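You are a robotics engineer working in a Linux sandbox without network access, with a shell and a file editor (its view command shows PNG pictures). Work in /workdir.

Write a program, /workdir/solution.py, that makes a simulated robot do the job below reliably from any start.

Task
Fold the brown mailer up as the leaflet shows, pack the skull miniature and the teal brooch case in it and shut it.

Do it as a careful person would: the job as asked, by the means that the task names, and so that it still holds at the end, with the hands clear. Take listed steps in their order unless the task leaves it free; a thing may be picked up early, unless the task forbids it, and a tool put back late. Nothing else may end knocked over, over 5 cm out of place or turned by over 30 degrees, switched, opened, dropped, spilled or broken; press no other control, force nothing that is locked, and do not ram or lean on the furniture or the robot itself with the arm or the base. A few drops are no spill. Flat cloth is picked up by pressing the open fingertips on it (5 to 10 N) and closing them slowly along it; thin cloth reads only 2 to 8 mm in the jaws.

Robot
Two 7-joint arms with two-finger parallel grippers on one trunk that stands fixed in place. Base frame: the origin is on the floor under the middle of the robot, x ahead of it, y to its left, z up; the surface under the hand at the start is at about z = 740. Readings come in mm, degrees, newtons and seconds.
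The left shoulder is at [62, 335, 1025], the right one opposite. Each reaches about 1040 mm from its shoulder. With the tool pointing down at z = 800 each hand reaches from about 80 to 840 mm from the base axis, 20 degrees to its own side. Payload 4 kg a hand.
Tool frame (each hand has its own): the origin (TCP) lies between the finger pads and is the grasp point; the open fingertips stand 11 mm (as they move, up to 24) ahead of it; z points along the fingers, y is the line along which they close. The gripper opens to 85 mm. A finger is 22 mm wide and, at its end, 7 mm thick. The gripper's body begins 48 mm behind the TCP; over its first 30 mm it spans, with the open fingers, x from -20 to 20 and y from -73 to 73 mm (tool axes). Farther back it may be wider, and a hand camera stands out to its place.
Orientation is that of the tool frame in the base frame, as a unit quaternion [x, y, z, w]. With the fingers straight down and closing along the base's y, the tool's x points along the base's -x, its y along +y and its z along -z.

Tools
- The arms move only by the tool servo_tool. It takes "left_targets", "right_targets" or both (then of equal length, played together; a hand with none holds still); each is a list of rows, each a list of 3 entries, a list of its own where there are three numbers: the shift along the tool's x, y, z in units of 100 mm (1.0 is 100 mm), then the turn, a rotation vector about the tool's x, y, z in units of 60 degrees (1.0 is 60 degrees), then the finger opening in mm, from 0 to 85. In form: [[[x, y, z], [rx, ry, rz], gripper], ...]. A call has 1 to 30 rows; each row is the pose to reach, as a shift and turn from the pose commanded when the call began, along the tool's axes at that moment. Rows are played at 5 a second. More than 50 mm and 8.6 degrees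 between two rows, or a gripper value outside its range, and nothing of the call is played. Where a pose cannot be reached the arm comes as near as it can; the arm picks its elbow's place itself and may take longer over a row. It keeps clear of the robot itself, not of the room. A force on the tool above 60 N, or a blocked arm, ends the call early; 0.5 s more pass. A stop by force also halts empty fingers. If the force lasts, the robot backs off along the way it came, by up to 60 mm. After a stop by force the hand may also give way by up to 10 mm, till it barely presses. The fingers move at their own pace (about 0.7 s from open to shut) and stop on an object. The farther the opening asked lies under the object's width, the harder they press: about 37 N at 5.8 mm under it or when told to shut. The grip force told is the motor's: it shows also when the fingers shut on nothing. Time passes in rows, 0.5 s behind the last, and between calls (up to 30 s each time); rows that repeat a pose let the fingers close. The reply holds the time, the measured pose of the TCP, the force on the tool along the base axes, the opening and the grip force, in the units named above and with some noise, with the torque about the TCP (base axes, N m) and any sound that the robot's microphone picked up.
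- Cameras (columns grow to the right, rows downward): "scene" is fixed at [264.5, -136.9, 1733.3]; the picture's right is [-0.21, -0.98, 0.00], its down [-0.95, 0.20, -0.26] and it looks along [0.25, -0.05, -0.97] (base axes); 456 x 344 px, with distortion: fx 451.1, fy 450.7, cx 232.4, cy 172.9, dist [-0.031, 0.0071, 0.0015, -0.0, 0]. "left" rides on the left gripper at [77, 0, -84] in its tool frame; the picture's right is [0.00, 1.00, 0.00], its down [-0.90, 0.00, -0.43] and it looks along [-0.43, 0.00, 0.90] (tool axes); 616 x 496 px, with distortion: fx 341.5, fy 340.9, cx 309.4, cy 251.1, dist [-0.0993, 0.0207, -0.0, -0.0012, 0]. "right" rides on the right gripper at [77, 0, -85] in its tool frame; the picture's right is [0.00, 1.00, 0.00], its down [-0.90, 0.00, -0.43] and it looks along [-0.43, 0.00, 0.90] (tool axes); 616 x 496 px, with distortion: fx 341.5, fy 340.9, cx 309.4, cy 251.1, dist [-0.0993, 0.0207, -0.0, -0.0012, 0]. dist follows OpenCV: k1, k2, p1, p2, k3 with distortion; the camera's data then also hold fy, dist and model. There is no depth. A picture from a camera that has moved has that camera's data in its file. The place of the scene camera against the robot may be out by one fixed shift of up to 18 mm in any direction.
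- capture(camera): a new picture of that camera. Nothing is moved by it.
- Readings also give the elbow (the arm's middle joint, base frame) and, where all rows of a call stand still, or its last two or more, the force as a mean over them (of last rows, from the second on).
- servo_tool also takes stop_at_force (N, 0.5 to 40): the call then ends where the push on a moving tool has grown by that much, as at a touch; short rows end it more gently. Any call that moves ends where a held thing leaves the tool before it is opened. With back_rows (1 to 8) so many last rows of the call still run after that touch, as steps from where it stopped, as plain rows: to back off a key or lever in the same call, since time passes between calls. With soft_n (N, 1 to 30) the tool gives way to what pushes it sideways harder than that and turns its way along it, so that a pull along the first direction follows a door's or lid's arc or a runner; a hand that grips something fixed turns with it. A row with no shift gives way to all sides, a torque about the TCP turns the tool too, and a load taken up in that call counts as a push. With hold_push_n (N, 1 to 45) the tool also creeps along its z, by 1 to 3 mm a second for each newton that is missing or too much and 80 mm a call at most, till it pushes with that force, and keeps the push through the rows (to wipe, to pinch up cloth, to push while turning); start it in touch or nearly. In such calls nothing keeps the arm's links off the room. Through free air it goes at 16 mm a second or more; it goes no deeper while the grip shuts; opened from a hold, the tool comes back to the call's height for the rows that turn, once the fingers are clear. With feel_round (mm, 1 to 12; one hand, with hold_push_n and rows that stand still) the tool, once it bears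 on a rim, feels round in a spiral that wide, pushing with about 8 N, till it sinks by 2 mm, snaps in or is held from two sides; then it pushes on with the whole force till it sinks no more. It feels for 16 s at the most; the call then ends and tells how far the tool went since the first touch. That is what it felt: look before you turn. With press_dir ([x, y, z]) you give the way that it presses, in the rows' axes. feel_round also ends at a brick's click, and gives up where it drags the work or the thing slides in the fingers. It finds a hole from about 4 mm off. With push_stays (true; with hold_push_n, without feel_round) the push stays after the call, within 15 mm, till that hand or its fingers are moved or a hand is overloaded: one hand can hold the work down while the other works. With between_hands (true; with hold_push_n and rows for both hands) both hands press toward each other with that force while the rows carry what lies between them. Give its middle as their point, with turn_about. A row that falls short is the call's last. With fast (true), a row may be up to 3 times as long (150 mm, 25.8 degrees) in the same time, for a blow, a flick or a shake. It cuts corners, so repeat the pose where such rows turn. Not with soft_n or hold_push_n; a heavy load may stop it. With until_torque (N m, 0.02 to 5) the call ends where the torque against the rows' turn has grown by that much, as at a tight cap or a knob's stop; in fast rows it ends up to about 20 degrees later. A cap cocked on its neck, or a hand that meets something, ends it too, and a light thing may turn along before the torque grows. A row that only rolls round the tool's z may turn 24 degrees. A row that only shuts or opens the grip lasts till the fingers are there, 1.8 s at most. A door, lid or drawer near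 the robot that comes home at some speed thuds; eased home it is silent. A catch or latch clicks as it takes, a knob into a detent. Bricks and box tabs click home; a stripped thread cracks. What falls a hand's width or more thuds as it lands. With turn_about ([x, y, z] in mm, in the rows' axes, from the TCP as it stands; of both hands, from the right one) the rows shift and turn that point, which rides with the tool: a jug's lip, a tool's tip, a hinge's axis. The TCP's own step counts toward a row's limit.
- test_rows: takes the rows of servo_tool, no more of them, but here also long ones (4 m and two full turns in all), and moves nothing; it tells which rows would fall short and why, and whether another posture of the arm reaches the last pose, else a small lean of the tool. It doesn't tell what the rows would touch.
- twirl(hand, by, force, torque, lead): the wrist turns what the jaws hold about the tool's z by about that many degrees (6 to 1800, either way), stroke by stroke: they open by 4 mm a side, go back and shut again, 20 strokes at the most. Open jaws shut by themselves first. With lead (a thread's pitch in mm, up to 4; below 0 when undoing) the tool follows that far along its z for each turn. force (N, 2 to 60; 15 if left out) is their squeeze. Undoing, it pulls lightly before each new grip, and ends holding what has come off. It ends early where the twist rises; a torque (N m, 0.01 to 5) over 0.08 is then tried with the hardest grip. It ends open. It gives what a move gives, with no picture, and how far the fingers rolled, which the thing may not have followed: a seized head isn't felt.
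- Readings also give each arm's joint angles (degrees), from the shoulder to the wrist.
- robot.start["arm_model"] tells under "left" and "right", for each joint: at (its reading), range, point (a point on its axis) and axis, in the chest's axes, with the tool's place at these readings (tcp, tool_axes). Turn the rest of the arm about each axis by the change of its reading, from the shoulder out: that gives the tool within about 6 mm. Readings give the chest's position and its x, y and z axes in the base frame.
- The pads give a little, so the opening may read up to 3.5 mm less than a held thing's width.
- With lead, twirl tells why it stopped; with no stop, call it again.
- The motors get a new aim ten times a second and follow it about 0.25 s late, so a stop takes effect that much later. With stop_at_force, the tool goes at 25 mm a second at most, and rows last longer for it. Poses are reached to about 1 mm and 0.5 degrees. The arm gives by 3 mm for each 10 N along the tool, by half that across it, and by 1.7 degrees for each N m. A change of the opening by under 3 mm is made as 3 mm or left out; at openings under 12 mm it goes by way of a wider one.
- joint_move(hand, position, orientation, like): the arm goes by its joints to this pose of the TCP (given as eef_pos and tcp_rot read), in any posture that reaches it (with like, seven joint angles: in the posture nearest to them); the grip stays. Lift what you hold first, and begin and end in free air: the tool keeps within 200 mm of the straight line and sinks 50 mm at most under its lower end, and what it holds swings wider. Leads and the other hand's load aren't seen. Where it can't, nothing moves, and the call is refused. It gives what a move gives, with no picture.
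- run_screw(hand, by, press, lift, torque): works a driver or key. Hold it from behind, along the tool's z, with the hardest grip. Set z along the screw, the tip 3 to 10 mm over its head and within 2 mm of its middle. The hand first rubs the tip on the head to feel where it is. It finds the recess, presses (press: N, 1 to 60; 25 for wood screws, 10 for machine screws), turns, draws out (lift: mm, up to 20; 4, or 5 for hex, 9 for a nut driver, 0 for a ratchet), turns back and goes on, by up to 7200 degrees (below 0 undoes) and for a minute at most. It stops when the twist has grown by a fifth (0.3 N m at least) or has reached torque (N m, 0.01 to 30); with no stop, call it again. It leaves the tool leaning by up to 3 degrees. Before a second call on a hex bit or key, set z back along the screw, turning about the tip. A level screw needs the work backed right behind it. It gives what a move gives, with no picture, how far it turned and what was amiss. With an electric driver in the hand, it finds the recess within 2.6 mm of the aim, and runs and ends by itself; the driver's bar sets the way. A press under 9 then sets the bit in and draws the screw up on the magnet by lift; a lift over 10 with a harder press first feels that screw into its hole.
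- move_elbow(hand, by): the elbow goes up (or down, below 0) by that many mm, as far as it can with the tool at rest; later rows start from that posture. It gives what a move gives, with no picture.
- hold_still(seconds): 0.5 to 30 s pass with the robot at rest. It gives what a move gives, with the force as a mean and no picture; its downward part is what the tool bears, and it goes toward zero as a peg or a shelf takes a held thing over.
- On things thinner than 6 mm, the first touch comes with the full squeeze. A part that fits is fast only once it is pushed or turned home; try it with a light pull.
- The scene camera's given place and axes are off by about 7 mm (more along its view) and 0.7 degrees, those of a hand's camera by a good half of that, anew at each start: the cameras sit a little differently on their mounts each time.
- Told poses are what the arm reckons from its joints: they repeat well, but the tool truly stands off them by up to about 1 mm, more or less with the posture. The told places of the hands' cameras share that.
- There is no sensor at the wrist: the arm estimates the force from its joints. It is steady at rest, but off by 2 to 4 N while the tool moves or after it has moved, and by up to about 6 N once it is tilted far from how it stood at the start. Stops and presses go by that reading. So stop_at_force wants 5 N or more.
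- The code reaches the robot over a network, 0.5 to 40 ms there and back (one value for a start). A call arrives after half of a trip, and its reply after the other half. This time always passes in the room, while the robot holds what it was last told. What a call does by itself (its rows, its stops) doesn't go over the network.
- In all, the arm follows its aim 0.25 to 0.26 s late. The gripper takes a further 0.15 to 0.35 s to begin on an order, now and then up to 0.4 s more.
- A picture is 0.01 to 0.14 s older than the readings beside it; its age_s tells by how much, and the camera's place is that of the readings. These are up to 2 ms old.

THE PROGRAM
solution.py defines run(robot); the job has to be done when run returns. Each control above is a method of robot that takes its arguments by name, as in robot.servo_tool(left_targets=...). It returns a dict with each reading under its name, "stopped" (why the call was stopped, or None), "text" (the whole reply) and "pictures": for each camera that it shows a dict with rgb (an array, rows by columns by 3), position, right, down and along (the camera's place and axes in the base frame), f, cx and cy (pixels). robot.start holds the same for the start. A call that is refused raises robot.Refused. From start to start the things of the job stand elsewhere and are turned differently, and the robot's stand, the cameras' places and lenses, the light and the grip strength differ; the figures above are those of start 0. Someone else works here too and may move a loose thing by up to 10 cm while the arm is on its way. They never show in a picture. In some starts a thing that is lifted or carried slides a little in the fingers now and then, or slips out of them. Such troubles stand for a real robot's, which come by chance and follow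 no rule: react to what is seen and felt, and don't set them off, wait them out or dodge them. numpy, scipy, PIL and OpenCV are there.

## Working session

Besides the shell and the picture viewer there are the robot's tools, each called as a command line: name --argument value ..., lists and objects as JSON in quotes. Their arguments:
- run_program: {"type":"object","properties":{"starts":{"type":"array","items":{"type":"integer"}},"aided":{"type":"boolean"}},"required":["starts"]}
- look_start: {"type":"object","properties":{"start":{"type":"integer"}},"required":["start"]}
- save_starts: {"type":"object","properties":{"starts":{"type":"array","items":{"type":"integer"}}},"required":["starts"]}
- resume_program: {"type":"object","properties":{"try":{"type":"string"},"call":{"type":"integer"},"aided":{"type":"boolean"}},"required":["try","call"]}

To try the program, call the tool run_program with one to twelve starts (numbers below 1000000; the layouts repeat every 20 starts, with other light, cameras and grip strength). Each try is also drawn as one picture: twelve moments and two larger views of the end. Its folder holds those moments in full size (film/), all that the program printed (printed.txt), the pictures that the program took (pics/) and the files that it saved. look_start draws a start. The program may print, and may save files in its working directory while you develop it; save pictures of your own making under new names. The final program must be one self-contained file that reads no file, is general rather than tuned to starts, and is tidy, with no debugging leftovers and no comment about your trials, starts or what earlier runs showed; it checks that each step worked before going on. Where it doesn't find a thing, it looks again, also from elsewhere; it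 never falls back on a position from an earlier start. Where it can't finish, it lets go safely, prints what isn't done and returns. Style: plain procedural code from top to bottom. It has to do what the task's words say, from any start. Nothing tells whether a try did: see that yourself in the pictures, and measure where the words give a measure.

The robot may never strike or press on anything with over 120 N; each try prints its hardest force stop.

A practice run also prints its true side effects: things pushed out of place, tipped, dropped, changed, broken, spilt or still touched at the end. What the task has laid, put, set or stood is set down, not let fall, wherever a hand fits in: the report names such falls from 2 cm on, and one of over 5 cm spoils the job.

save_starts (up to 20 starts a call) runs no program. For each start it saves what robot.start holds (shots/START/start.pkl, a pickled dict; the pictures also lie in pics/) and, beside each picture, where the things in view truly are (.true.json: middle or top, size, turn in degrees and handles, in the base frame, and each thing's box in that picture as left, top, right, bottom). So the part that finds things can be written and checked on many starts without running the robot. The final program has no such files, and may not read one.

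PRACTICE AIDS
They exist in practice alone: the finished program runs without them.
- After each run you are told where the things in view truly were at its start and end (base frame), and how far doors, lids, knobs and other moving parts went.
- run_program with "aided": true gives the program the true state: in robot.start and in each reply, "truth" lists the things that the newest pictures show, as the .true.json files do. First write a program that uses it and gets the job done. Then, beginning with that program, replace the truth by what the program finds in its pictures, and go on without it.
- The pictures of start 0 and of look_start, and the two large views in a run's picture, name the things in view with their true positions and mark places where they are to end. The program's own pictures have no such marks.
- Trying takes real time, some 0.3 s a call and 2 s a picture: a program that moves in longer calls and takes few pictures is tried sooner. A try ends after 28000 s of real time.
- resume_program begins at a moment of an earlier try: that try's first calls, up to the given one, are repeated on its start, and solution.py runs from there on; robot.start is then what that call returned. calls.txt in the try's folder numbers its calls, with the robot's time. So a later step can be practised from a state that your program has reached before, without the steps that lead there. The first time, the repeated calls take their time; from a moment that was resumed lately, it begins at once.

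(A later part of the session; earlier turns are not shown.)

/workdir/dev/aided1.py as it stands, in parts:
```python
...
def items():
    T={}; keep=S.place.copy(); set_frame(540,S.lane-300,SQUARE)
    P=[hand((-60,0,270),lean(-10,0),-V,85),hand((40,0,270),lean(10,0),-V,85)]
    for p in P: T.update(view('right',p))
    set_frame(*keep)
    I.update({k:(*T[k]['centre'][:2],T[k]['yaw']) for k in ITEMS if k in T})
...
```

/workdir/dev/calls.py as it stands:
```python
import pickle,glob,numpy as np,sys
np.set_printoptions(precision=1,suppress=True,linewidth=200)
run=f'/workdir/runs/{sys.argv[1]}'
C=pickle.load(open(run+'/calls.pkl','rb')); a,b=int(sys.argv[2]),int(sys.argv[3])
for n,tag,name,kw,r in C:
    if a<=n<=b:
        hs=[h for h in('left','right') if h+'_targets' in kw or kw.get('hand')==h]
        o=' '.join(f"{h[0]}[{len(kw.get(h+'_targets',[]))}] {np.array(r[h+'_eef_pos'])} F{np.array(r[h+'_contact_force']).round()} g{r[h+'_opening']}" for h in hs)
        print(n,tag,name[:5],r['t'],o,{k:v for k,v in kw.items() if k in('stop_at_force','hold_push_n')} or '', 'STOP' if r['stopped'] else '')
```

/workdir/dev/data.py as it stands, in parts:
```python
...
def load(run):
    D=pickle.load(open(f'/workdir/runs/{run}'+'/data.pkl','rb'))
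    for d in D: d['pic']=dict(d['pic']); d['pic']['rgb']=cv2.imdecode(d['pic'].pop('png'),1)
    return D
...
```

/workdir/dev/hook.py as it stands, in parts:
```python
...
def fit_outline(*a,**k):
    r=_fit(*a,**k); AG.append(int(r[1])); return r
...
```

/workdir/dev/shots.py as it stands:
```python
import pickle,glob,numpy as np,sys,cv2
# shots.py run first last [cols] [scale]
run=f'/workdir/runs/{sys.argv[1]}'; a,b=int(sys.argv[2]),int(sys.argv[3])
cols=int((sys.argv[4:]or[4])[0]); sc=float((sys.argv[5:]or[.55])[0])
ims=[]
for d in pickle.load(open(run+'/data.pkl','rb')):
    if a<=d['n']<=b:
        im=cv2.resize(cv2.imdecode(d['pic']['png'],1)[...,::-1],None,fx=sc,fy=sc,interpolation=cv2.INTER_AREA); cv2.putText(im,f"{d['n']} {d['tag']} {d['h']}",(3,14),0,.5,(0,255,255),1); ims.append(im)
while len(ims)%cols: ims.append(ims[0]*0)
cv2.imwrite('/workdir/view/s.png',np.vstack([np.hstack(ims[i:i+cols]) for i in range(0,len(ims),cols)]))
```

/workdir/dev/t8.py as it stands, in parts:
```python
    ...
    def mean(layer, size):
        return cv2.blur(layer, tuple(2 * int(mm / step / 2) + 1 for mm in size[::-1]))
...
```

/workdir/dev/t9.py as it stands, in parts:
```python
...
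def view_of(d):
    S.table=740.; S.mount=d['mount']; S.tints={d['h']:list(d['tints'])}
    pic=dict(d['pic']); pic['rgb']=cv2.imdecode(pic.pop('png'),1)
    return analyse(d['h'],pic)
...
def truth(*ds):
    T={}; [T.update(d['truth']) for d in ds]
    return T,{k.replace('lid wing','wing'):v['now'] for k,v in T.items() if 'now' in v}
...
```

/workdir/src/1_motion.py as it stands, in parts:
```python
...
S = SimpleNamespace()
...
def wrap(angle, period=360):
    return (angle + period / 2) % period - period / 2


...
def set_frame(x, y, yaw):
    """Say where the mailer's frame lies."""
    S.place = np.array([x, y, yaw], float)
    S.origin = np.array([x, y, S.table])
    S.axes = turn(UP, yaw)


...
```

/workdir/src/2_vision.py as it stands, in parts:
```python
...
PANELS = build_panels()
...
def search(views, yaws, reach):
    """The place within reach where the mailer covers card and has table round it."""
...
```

View /workdir/view/s.png

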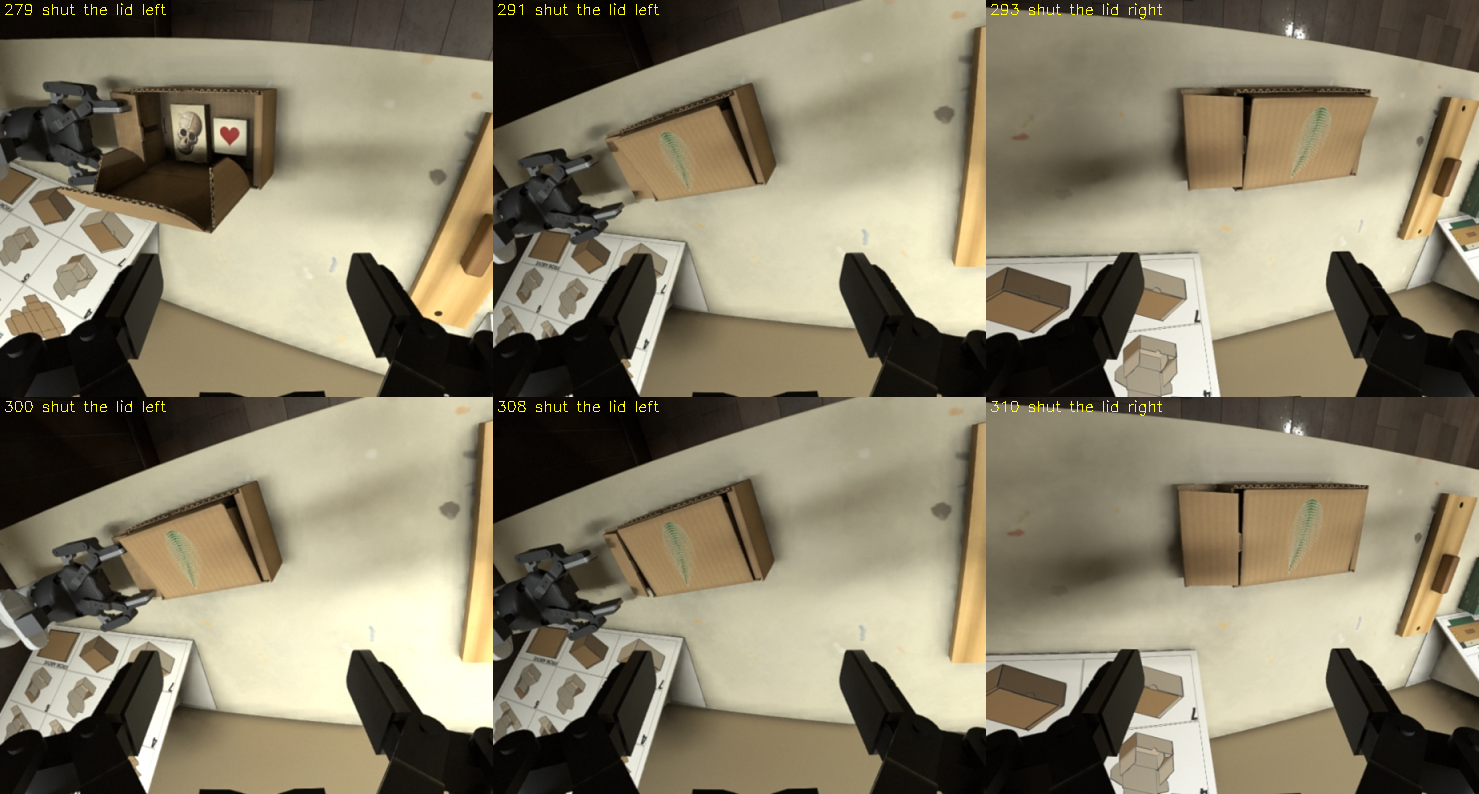

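```bash
cd /workdir; python dev/calls.py 058_start54 91 120 | cut -c1-190; python dev/calls.py 058_start54 171 183 | cut -c1-190; python dev/calls.py 058_start52 130 165 | grep "left ears"| cut -c1-190; python dev/shots.py 058_start54 170 228 3 .8;  python dev/calls.py 058_start41 344 350 | cut -c1-190
```

```text
91 fold the back wall servo 141.4 l[7] [550.3   8.1 843.6] F[-1. -1. -1.] g40.1  
92 fold the back wall servo 142.5 l[3] [550.3   7.7 770.7] F[-1.  1. -1.] g40.1  
93 fold the back wall servo 143.9 l[8] [550.1   7.9 769.9] F[-1. -0.  0.] g40.1 {'stop_at_force': 6} STOP
94 fold the back wall servo 145.4 l[5] [550.1   7.7 768.2] F[-7.  5. 20.] g41.3 {'hold_push_n': 20} 
95 fold the back wall joint 149.9 r[0] [ 726.7 -262.4 1075. ] F[-0.  0.  0.] g0.0  
96 fold the back wall joint 154.5 r[0] [ 633.2 -361.4 1052.1] F[-2.  1.  0.] g0.0  
97 fold the back wall servo 157.9 r[13] [288.2 -68.3 807.6] F[-2.  1.  2.] g0.0  
98 fold the back wall servo 159.2 r[5] [304.3 -60.7 738.2] F[-1. -2.  2.] g0.0  
99 fold the back wall servo 160.5 l[2] [549.5   5.9 760.8] F[-4. -1.  4.] g64.1  
100 fold the back wall servo 161.8 l[4] [571.   13.4 812.1] F[-0. -0. -1.] g61.9  
101 fold the back wall servo 164.3 l[9] [344.3 235.1 994. ] F[-1. -0. -2.] g61.9  
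102 fold the back wall servo 166.6 r[2] [304.4 -60.9 738.2] F[0. 0. 1.] g19.9  
103 fold the back wall servo 167.9 r[4] [262.4 -47.2 779.8] F[-1.  1.  1.] g19.9  
104 fold the back wall servo 172.1 r[14] [ 662.8 -397.2 1085.4] F[-3. -0. -0.] g19.9  
105 fold the back wall servo 174.0 l[7] [423.1 113.7 977.2] F[-3.  0. -1.] g85.2  
107 fold the back wall servo 176.3 l[7] [552.7   8.2 832.2] F[-2.  0. -1.] g40.8  
108 fold the back wall servo 177.4 l[3] [552.5   7.5 768.8] F[-6.  4. 16.] g41.5  
109 fold the back wall servo 178.7 l[8] [552.3   6.5 769.5] F[-2.  2.  5.] g40.8 {'stop_at_force': 6} STOP
110 fold the back wall servo 180.2 l[5] [552.8   9.  767.5] F[-5.  5. 17.] g42.5 {'hold_push_n': 20} 
111 fold the back wall servo 185.3 r[15] [292.5 -69.9 807.1] F[-1.  1.  2.] g0.0  
112 fold the back wall servo 186.9 r[5] [344.9 -62.  731. ] F[-2.  1. -1.] g0.0  
113 fold the back wall servo 192.2 r[24] [535.2 -92.3 906.3] F[-10.  -1.   6.] g0.0  
114 fold the back wall servo 197.7 r[24] [ 408.4 -209.7  953.1] F[-1.  3.  0.] g0.0  
115 fold the back wall servo 198.8 l[7] [560.5  12.  809.7] F[-1.  0. -1.] g40.1  STOP
116 fold the back wall servo 200.5 l[6] [552.7  39.1 927.5] F[-2. -0. -1.] g40.1  
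117 fold the back wall servo 202.6 r[3] [ 478.6 -256.2  998.9] F[-1. -1. -0.] g0.0  
118 fold the back wall joint 205.5 r[0] [ 698.1 -235.7 1030.5] F[-0.  1. -1.] g0.0  
119 fold the back wall joint 208.4 r[0] [ 658.1 -136.9 1041. ] F[1. 0. 2.] g0.0  
120 fold the back wall joint 211.3 r[0] [ 449.5 -248.4  999.1] F[-1.  2. -0.] g0.0  
172 fold the left ears servo 326.4 l[3] [ 450.2  149.5 1009. ] F[-2. -1. -1.] g85.2  
173 fold the left ears joint 329.5 l[0] [ 653.2   73.9 1095.9] F[-2.  2. -0.] g85.2  
174 fold the left ears joint 332.4 l[0] [ 610.7  -24.4 1192.7] F[-1. -0.  0.] g85.2  
175 fold the left ears joint 335.3 l[0] [ 421.1    3.3 1122.6] F[-2.  1.  2.] g85.2  
176 fold the left ears servo 337.6 l[9] [593.6 155.2 887.4] F[-3. -1.  2.] g0.0  
177 fold the left ears servo 339.3 l[6] [613.8  86.2 777.8] F[-2.  3. -0.] g0.0  
178 fold the left ears servo 344.8 l[25] [537.   36.9 777.9] F[-0. 17.  2.] g0.0  
179 fold the left ears servo 348.3 l[12] [399.1  80.  783.7] F[-3.  1.  2.] g0.0  
180 fold the left ears servo 353.9 l[25] [472.3  23.5 787.2] F[-2.  0.  0.] g0.0  
181 fold the left ears servo 356.4 l[9] [464.1 145.7 891.5] F[-3. -2. -0.] g0.0  
182 fold the left ears servo 358.2 l[6] [516.2 108.9 990.6] F[-3. -1. -1.] g85.2  
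148 fold the left ears servo 296.3 l[3] [ 449.8  249.3 1008.5] F[ 2.  0. -1.] g85.2  
149 fold the left ears joint 299.4 l[0] [ 696.6  362.8 1089.6] F[3. 1. 0.] g85.2  
150 fold the left ears joint 302.7 l[0] [ 699.4  174.4 1207.8] F[3. 2. 1.] g85.2  
151 fold the left ears joint 305.9 l[0] [ 422.8  102.8 1123.2] F[ 2.  0. -0.] g85.2  
152 fold the left ears servo 308.2 l[9] [596.5 259.4 887.9] F[ 1. -2.  1.] g0.0  
153 fold the left ears servo 309.9 l[6] [617.1 188.2 777.6] F[0. 0. 2.] g0.0  
154 fold the left ears servo 315.5 l[25] [535.8 127.2 777.8] F[ 1.  0. -1.] g0.0  
155 fold the left ears servo 318.8 l[12] [402.6 181.6 783.8] F[ 1. -1.  1.] g0.0  
156 fold the left ears servo 324.3 l[25] [475.9 126.1 787.3] F[ 4. -0.  1.] g0.0  
157 fold the left ears servo 326.7 l[9] [466.8 247.9 892.5] F[ 2. -1.  1.] g0.0  
158 fold the left ears servo 329.2 l[6] [520.  211.7 990.4] F[ 2. -0.  1.] g85.2  
344 shut the lid joint 733.0 l[0] [450.3 308.6 989.7] F[ 0. -1. -3.] g85.1  
345 shut the lid servo 734.5 l[5] [513.5 163.9 972.4] F[ 1. -1. -1.] g45.9  
346 shut the lid servo 740.2 l[26] [428.1 142.  889. ] F[-0. -0. -0.] g46.5  
347 shut the lid servo 746.8 l[30] [407.  136.5 828.2] F[ 5.  3. 11.] g58.7  
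348 shut the lid servo 748.2 l[1] [409.6 136.9 825.5] F[ 8.  5. 15.] g60.1  
349 shut the lid servo 749.4 l[3] [402.  135.9 917. ] F[ 0. -0. -3.] g56.8  
350 shut the lid servo 750.3 r[2] [497.4  36.7 840.5] F[-4.  0.  1.] g59.1  
```

View /workdir/view/s.png

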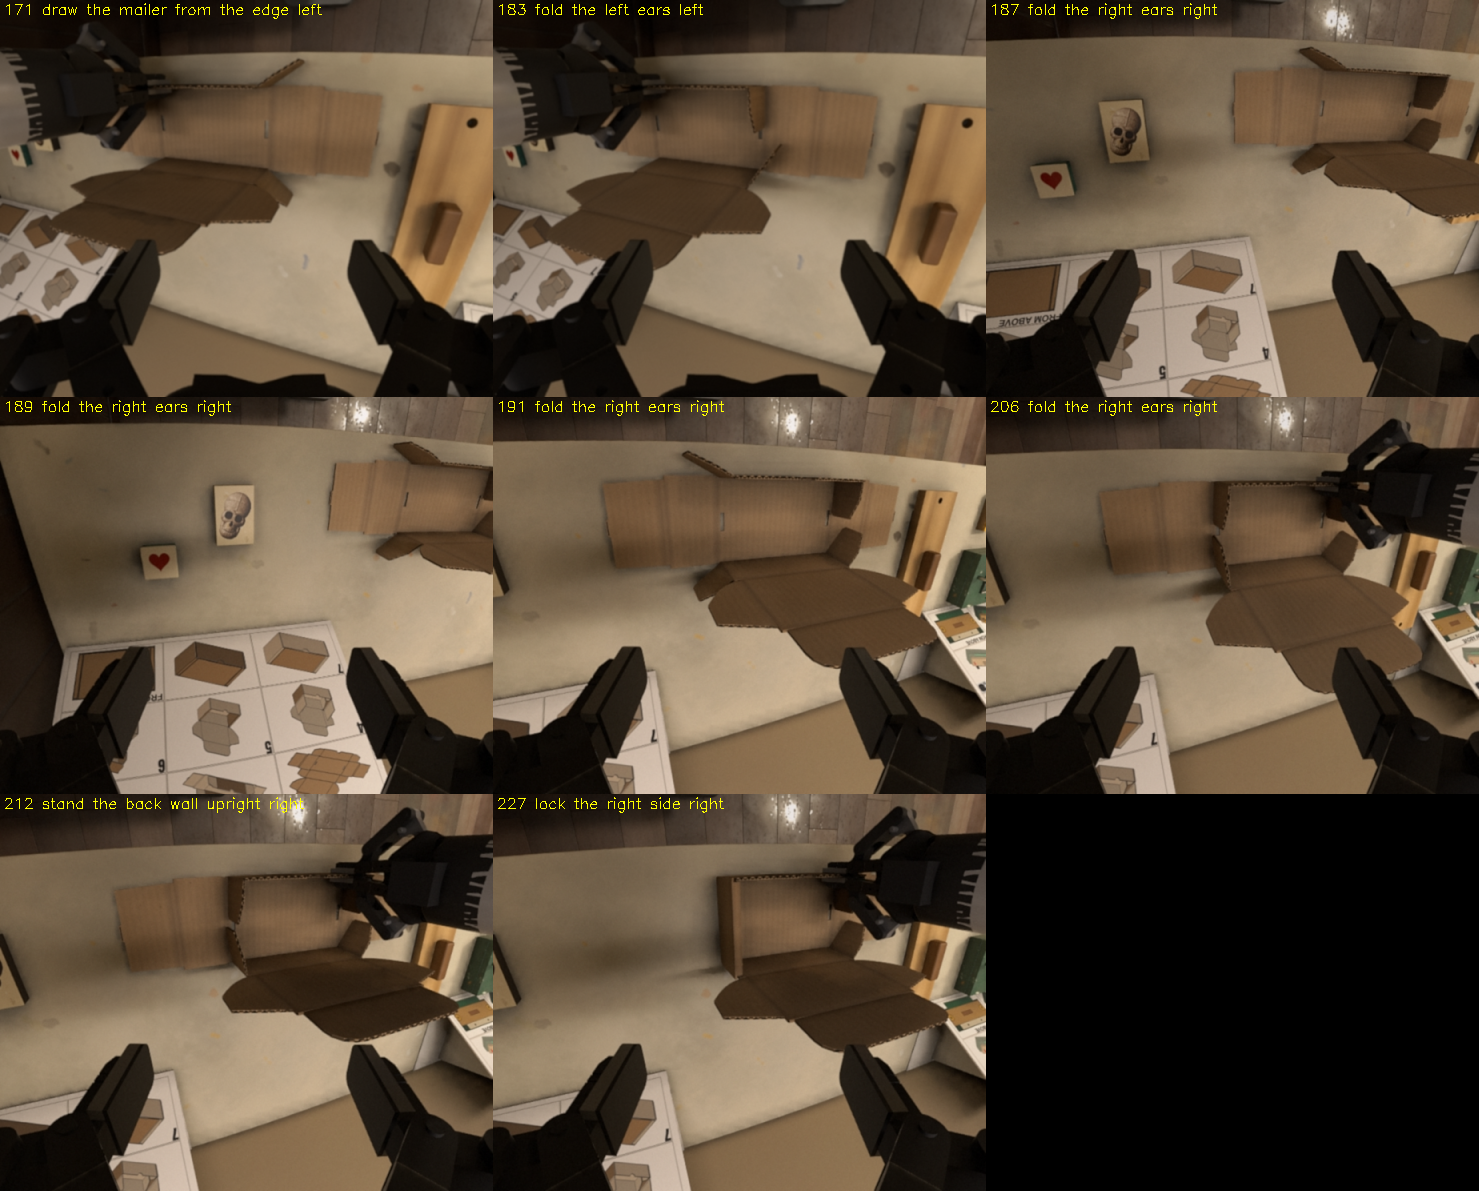

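```bash
cd /workdir; cat > dev/t10.py <<'E'
import sys; sys.path.insert(0,'/workdir/dev')
from t9 import *
import t9,collections
from multiprocessing import Pool
def one(f):
    out=[]
    for d in pickle.load(open(f,'rb')):
        if 'tints' not in d or not d['truth'] or not any(k in d['tag'] for k in('ears','stand','lock','bend','shut','draw')): continue
        T,A=truth(d); m=T.get('brown mailer')
        p=np.array(d['tcp'][d['h']][0])
        if m is None or np.linalg.norm(p[:2]-m['centre'][:2])>200 or np.linalg.norm(d['place'][:2]-m['centre'][:2])>10: continue
        v=view_of(d); r=[]
        for fw in(None,90,92):
            set_frame(*d['place']); S.angles=dict(d['angles'])
            if fw: S.angles['front wall']=fw
            steady=[n for n in PANELS if re.search('floor|front wall|outer|top|inner', n)]
            pl,n=fit_outline([v],S.place,steady); r.append(wrap(pl-(*m['centre'][:2],m['yaw'])))
        out.append((f.split('/')[-2],d['n'],d['tag'],d['h'],d['angles']['front wall'],A.get('front wall',np.nan),np.array(r)))
    return out
with Pool(2) as P: R=sum(P.map(one,sorted(glob.glob('/workdir/runs/058*/data.pkl')+glob.glob('/workdir/runs/051*/data.pkl'))),[])
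G=collections.defaultdict(list)
for r in R: G[r[2],r[3]].append(r)
for k,g in G.items():
    e=np.array([r[6] for r in g]); print(k,len(g),'trueFW',np.nanmean([r[5] for r in g]).round(1),'mean x',e[:,:,0].mean(0),'max x',np.abs(e[:,:,0]).max(0),'max y',np.abs(e[:,:,1]).max(0),'max yaw',np.abs(e[:,:,2]).max(0))
E
python dev/t10.py; grep -h "BE=" runs/05[0-8]*/log.txt | awk '{print $(NF-2),$(NF-1),$NF}' | tr '\n' ';'
```

```text
('draw the mailer from the edge', 'left') 11 trueFW 89.9 mean x [0.6 0.5 0.5] max x [1.6 1.2 1.2] max y [2.5 2.5 2.5] max yaw [0.5 0.4 0.4]
('fold the left ears', 'left') 11 trueFW 89.8 mean x [0.4 0.3 0.3] max x [1.9 1.7 1.7] max y [3.3 3.3 3.3] max yaw [0.7 0.7 0.6]
('fold the right ears', 'right') 22 trueFW 89.9 mean x [0.7 0.2 0.2] max x [4.8 2.6 2.6] max y [2.2 2.2 2.2] max yaw [2.2 0.8 0.8]
('stand the back wall upright', 'right') 11 trueFW 89.9 mean x [1. 0. 0.] max x [5.3 2.3 2.3] max y [3.1 3.1 3.1] max yaw [2.1 0.7 0.7]
('lock the right side', 'right') 13 trueFW 90.0 mean x [1.2 0.6 0.6] max x [5.4 2.6 2.6] max y [17.1 13.7 13.7] max yaw [0.7 0.6 0.6]
('lock the left side', 'left') 11 trueFW nan mean x [2.4 0.6 0.6] max x [6.  1.9 1.8] max y [2.2 2.2 2.1] max yaw [0.8 0.6 0.6]
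('lock the left side', 'right') 11 trueFW nan mean x [2.  0.4 0.3] max x [5.5 2.2 2.1] max y [1.8 1.8 1.8] max yaw [1.  0.5 0.6]
('bend the flaps of the lid', 'left') 7 trueFW nan mean x [1.2 0.9 0.9] max x [2.3 1.6 1.6] max y [1.9 1.9 1.9] max yaw [0.6 0.5 0.5]
('bend the flaps of the lid', 'right') 7 trueFW nan mean x [1.8 0.6 0.6] max x [3.3 2.2 2.1] max y [2.5 2.4 2.4] max yaw [0.9 0.5 0.4]
('shut the lid', 'left') 15 trueFW 89.8 mean x [1.6 0.7 0.7] max x [3.5 1.5 1.4] max y [2.1 2.1 2.1] max yaw [1.1 1.1 1. ]
('shut the lid', 'right') 8 trueFW nan mean x [1.3 0.2 0.2] max x [2.8 2.  2. ] max y [2.7 2.7 2.9] max yaw [1.1 0.6 0.5]
BW=80/80 LFE=78/86 LBE=90/83;BW=80/79 RFE=92/91 RBE=84/81;BW=82/80 LFE=86/86 LBE=84/82;BW=80/80 RFE=88/88 RBE=84/82;BW=82/80 LFE=90/88 LBE=82/80;BW=82/80 RFE=86/88 RBE=86/82;BW=82/80 LFE=84/88 LBE=84/82;BW=80/78 RFE=86/86 RBE=84/82;BW=82/80 LFE=86/86 LBE=86/83;BW=80/78 RFE=86/87 RBE=84/82;66.0, 742.0] 0;65.0, 742.0] 0;65.0, 742.0] 0;65.0, 742.0] 0;65.0, 742.0] 0;65.0, 741.0] 0;65.0, 742.0] 0;65.0, 742.0] 0;65.0, 742.0] 0;65.0, 742.0] 0;65.0, 742.0] 0;65.0, 742.0] 0;67.0, 742.0] 0;65.0, 742.0] 0;66.0, 742.0] 0;66.0, 742.0] 0;67.0, 742.0] 0;67.0, 742.0] 0;72.0, 742.0] 0;65.0, 742.0] 0;66.0, 741.0] 0;65.0, 742.0] 0;65.0, 742.0] 0;81.0, 742.0] 0;81.0, 742.0] 0;81.0, 742.0] 0;81.0, 742.0] 0;82.0, 742.0] 0;82.0, 742.0] 0;BW=80/80 LFE=86/86 LBE=86/83;BW=80/79 RFE=86/87 RBE=84/82;BW=80/80 LFE=86/87 LBE=84/82;BW=80/79 RFE=88/87 RBE=84/82;BW=80/80 LFE=86/88 LBE=84/83;BW=80/79 RFE=86/87 RBE=84/83;BW=82/80 LFE=82/87 LBE=84/82;BW=80/79 RFE=86/88 RBE=84/82;BW=82/80 LFE=84/86 LBE=84/83;BW=78/77 RFE=86/86 RBE=84/81;BW=82/80 LFE=84/88 LBE=86/81;BW=80/78 RFE=86/87 RBE=84/82;BW=88/86 LFE=80/88 LBE=62/nan;BW=82/80 RFE=86/87 RBE=86/82;/workdir/dev/t10.py:24: RuntimeWarning: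 Mean of empty slice
  e=np.array([r[6] for r in g]); print(k,len(g),'trueFW',np.nanmean([r[5] for r in g]).round(1),'mean x',e[:,:,0].mean(0),'max x',np.abs(e[:,:,0]).max(0),'max y',np.abs(e[:,:,1]).max(0),'max yaw',np.abs(e[:,:,2]).max(0))
```

```bash
cd /workdir; cat dev/exp_roll.py; cat dev/r.sh dev/build.sh; cat dev/dry.py
```

```text
def angs(tag):
    A={}
    for c in ('scene',HAND):
        S.robot.capture(camera=c) if c!='scene' else None
        if c=='scene':
            r=S.robot.robot.capture(camera='scene'); t=r['truth']; t=t['things'] if isinstance(t,dict) else t
            A.update({x['name'].replace('brown mailer ',''):x for x in t})
        else: A.update(S.robot.truth)
    h=HAND; p=S.axes.T@(fingertips(h)-S.origin)
    log(tag,S.robot.n,' '.join(f"{SH(k)}={A[k]['now']:.0f}" for k in (h+' outer wall',h+' wall top',h+' inner wall',h+' front ear',h+' back ear','back wall','front wall') if k in A),'tip',p,'g',S.reply[h+'_opening'],S.reply[h+'_finger_force'],'F',S.axes.T@S.reply[h+'_contact_force'], A.get('brown mailer',{}).get('centre'),A.get('brown mailer',{}).get('tilt'))
HAND=None; ERR={'left':(0,0,0),'right':(0,0,0)}
_move=move; _roll=roll_side; _seat=seat_tab; CNT=[0]; SHOW=(4,5,7,8)
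def move(ways,*a,**k):
    r=_move(ways,*a,**k)
    if HAND and not a:
        CNT[0]+=1
        if CNT[0] in SHOW: angs(f'{CNT[0]}')
    return r
def roll_side(h,creased):
    e=ERR[h]; S.old=S.place.copy(); set_frame(*to_base((e[0],e[1],0))[:2],S.place[2]+e[2])
    _ap=approach
    def ap(*a):
        global HAND
        _ap(*a); HAND=h; CNT[0]=0
    globals()['approach']=ap
    try: _roll(h,creased)
    finally: globals()['approach']=_ap
def seat_tab(h):
    global HAND
    try: return _seat(h)
    finally: HAND=None; set_frame(*S.old)
#!/bin/sh
# r.sh run call step stop [expfile] [python line]
cd /workdir
dev/build.sh dev "RESUME=('/workdir/runs/$1/state_$2.pkl','$3'); STOP='$4'"
[ -n "$5" ] && cat dev/$5 >> solution.py
printf '%s\n' "$6" >> solution.py
python -m py_compile solution.py
#!/bin/sh
# build.sh final | dev ["python line"]
cd /workdir
cat src/1_motion.py src/2_vision.py src/2b_items.py src/3_steps.py src/4_job.py > solution.py
if [ "$1" = dev ]; then cat dev/hook.py >> solution.py; printf '%s\n' "$2" >> solution.py; fi
python -m py_compile solution.py
import sys,os,time; sys.path.insert(0,'/workdir/dev')
from fake import *; from truth import true
from types import SimpleNamespace
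np.set_printoptions(precision=0,suppress=True)
YP=[305,305,405,305,355,305,255,405,355,405,355,355,355,305,255,355,255,355,355,355]
src=''.join(open(f'/workdir/src/{f}').read() for f in sorted(os.listdir('/workdir/src')) if f.endswith('.py'))
for st in map(int,sys.argv[1:]):
    G={}; exec(src,G); F=Fake(G,st); S=G['S']; G['TAG']=['']; T=true(st); m=T['brown mailer']
    I={k:np.array([*T[k]['centre'][:2],T[k]['yaw']]) for k in G['ITEMS']}
    def measure_table(v): S.edge=418; S.lane=min(80,YP[st%20]-288)
    def find_item(v,k,mid,reach,*a): return I[k] if np.abs(I[k][:2]-mid).max()<reach else None
    _sd=G['set_down']
    def set_down(k,pose,gap): _sd(k,pose,gap); I[k]=np.r_[pose[0][:2],-90]
    def parking_spot(k,v):
        o=[I[j] for j in I if j!=k][0]
        return np.array([*max([(x,S.lane-y) for x in(490,585) for y in(350,440)],key=lambda p:min(115,np.hypot(p[0]-o[0],p[1]-o[1]))+0.1*p[1]),-90])
    _at=G['attempt']
    def attempt(step,a,tries):
        ok=_at(step,a,tries); print(''.join(w[0] for w in step.__name__.split('_'))+''.join(x[0] for x in a),F.summary(),end=' | '); return ok
    G.update(analyse=lambda h,p:None,locate=lambda v,c:True,search=lambda *a:np.array([*m['centre'][:2],m['yaw']]),fit_outline=lambda v,p,*a,**k:(p,999),
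      measure_table=measure_table,find_item=find_item,set_down=set_down,parking_spot=parking_spot,holds=lambda k:S.aim['right'][2]==0,attempt=attempt)
    t=time.time(); print('\n##',st,end=' '); G['run'](F); print('t',round(F.t),'cpu',round(time.time()-t))
```

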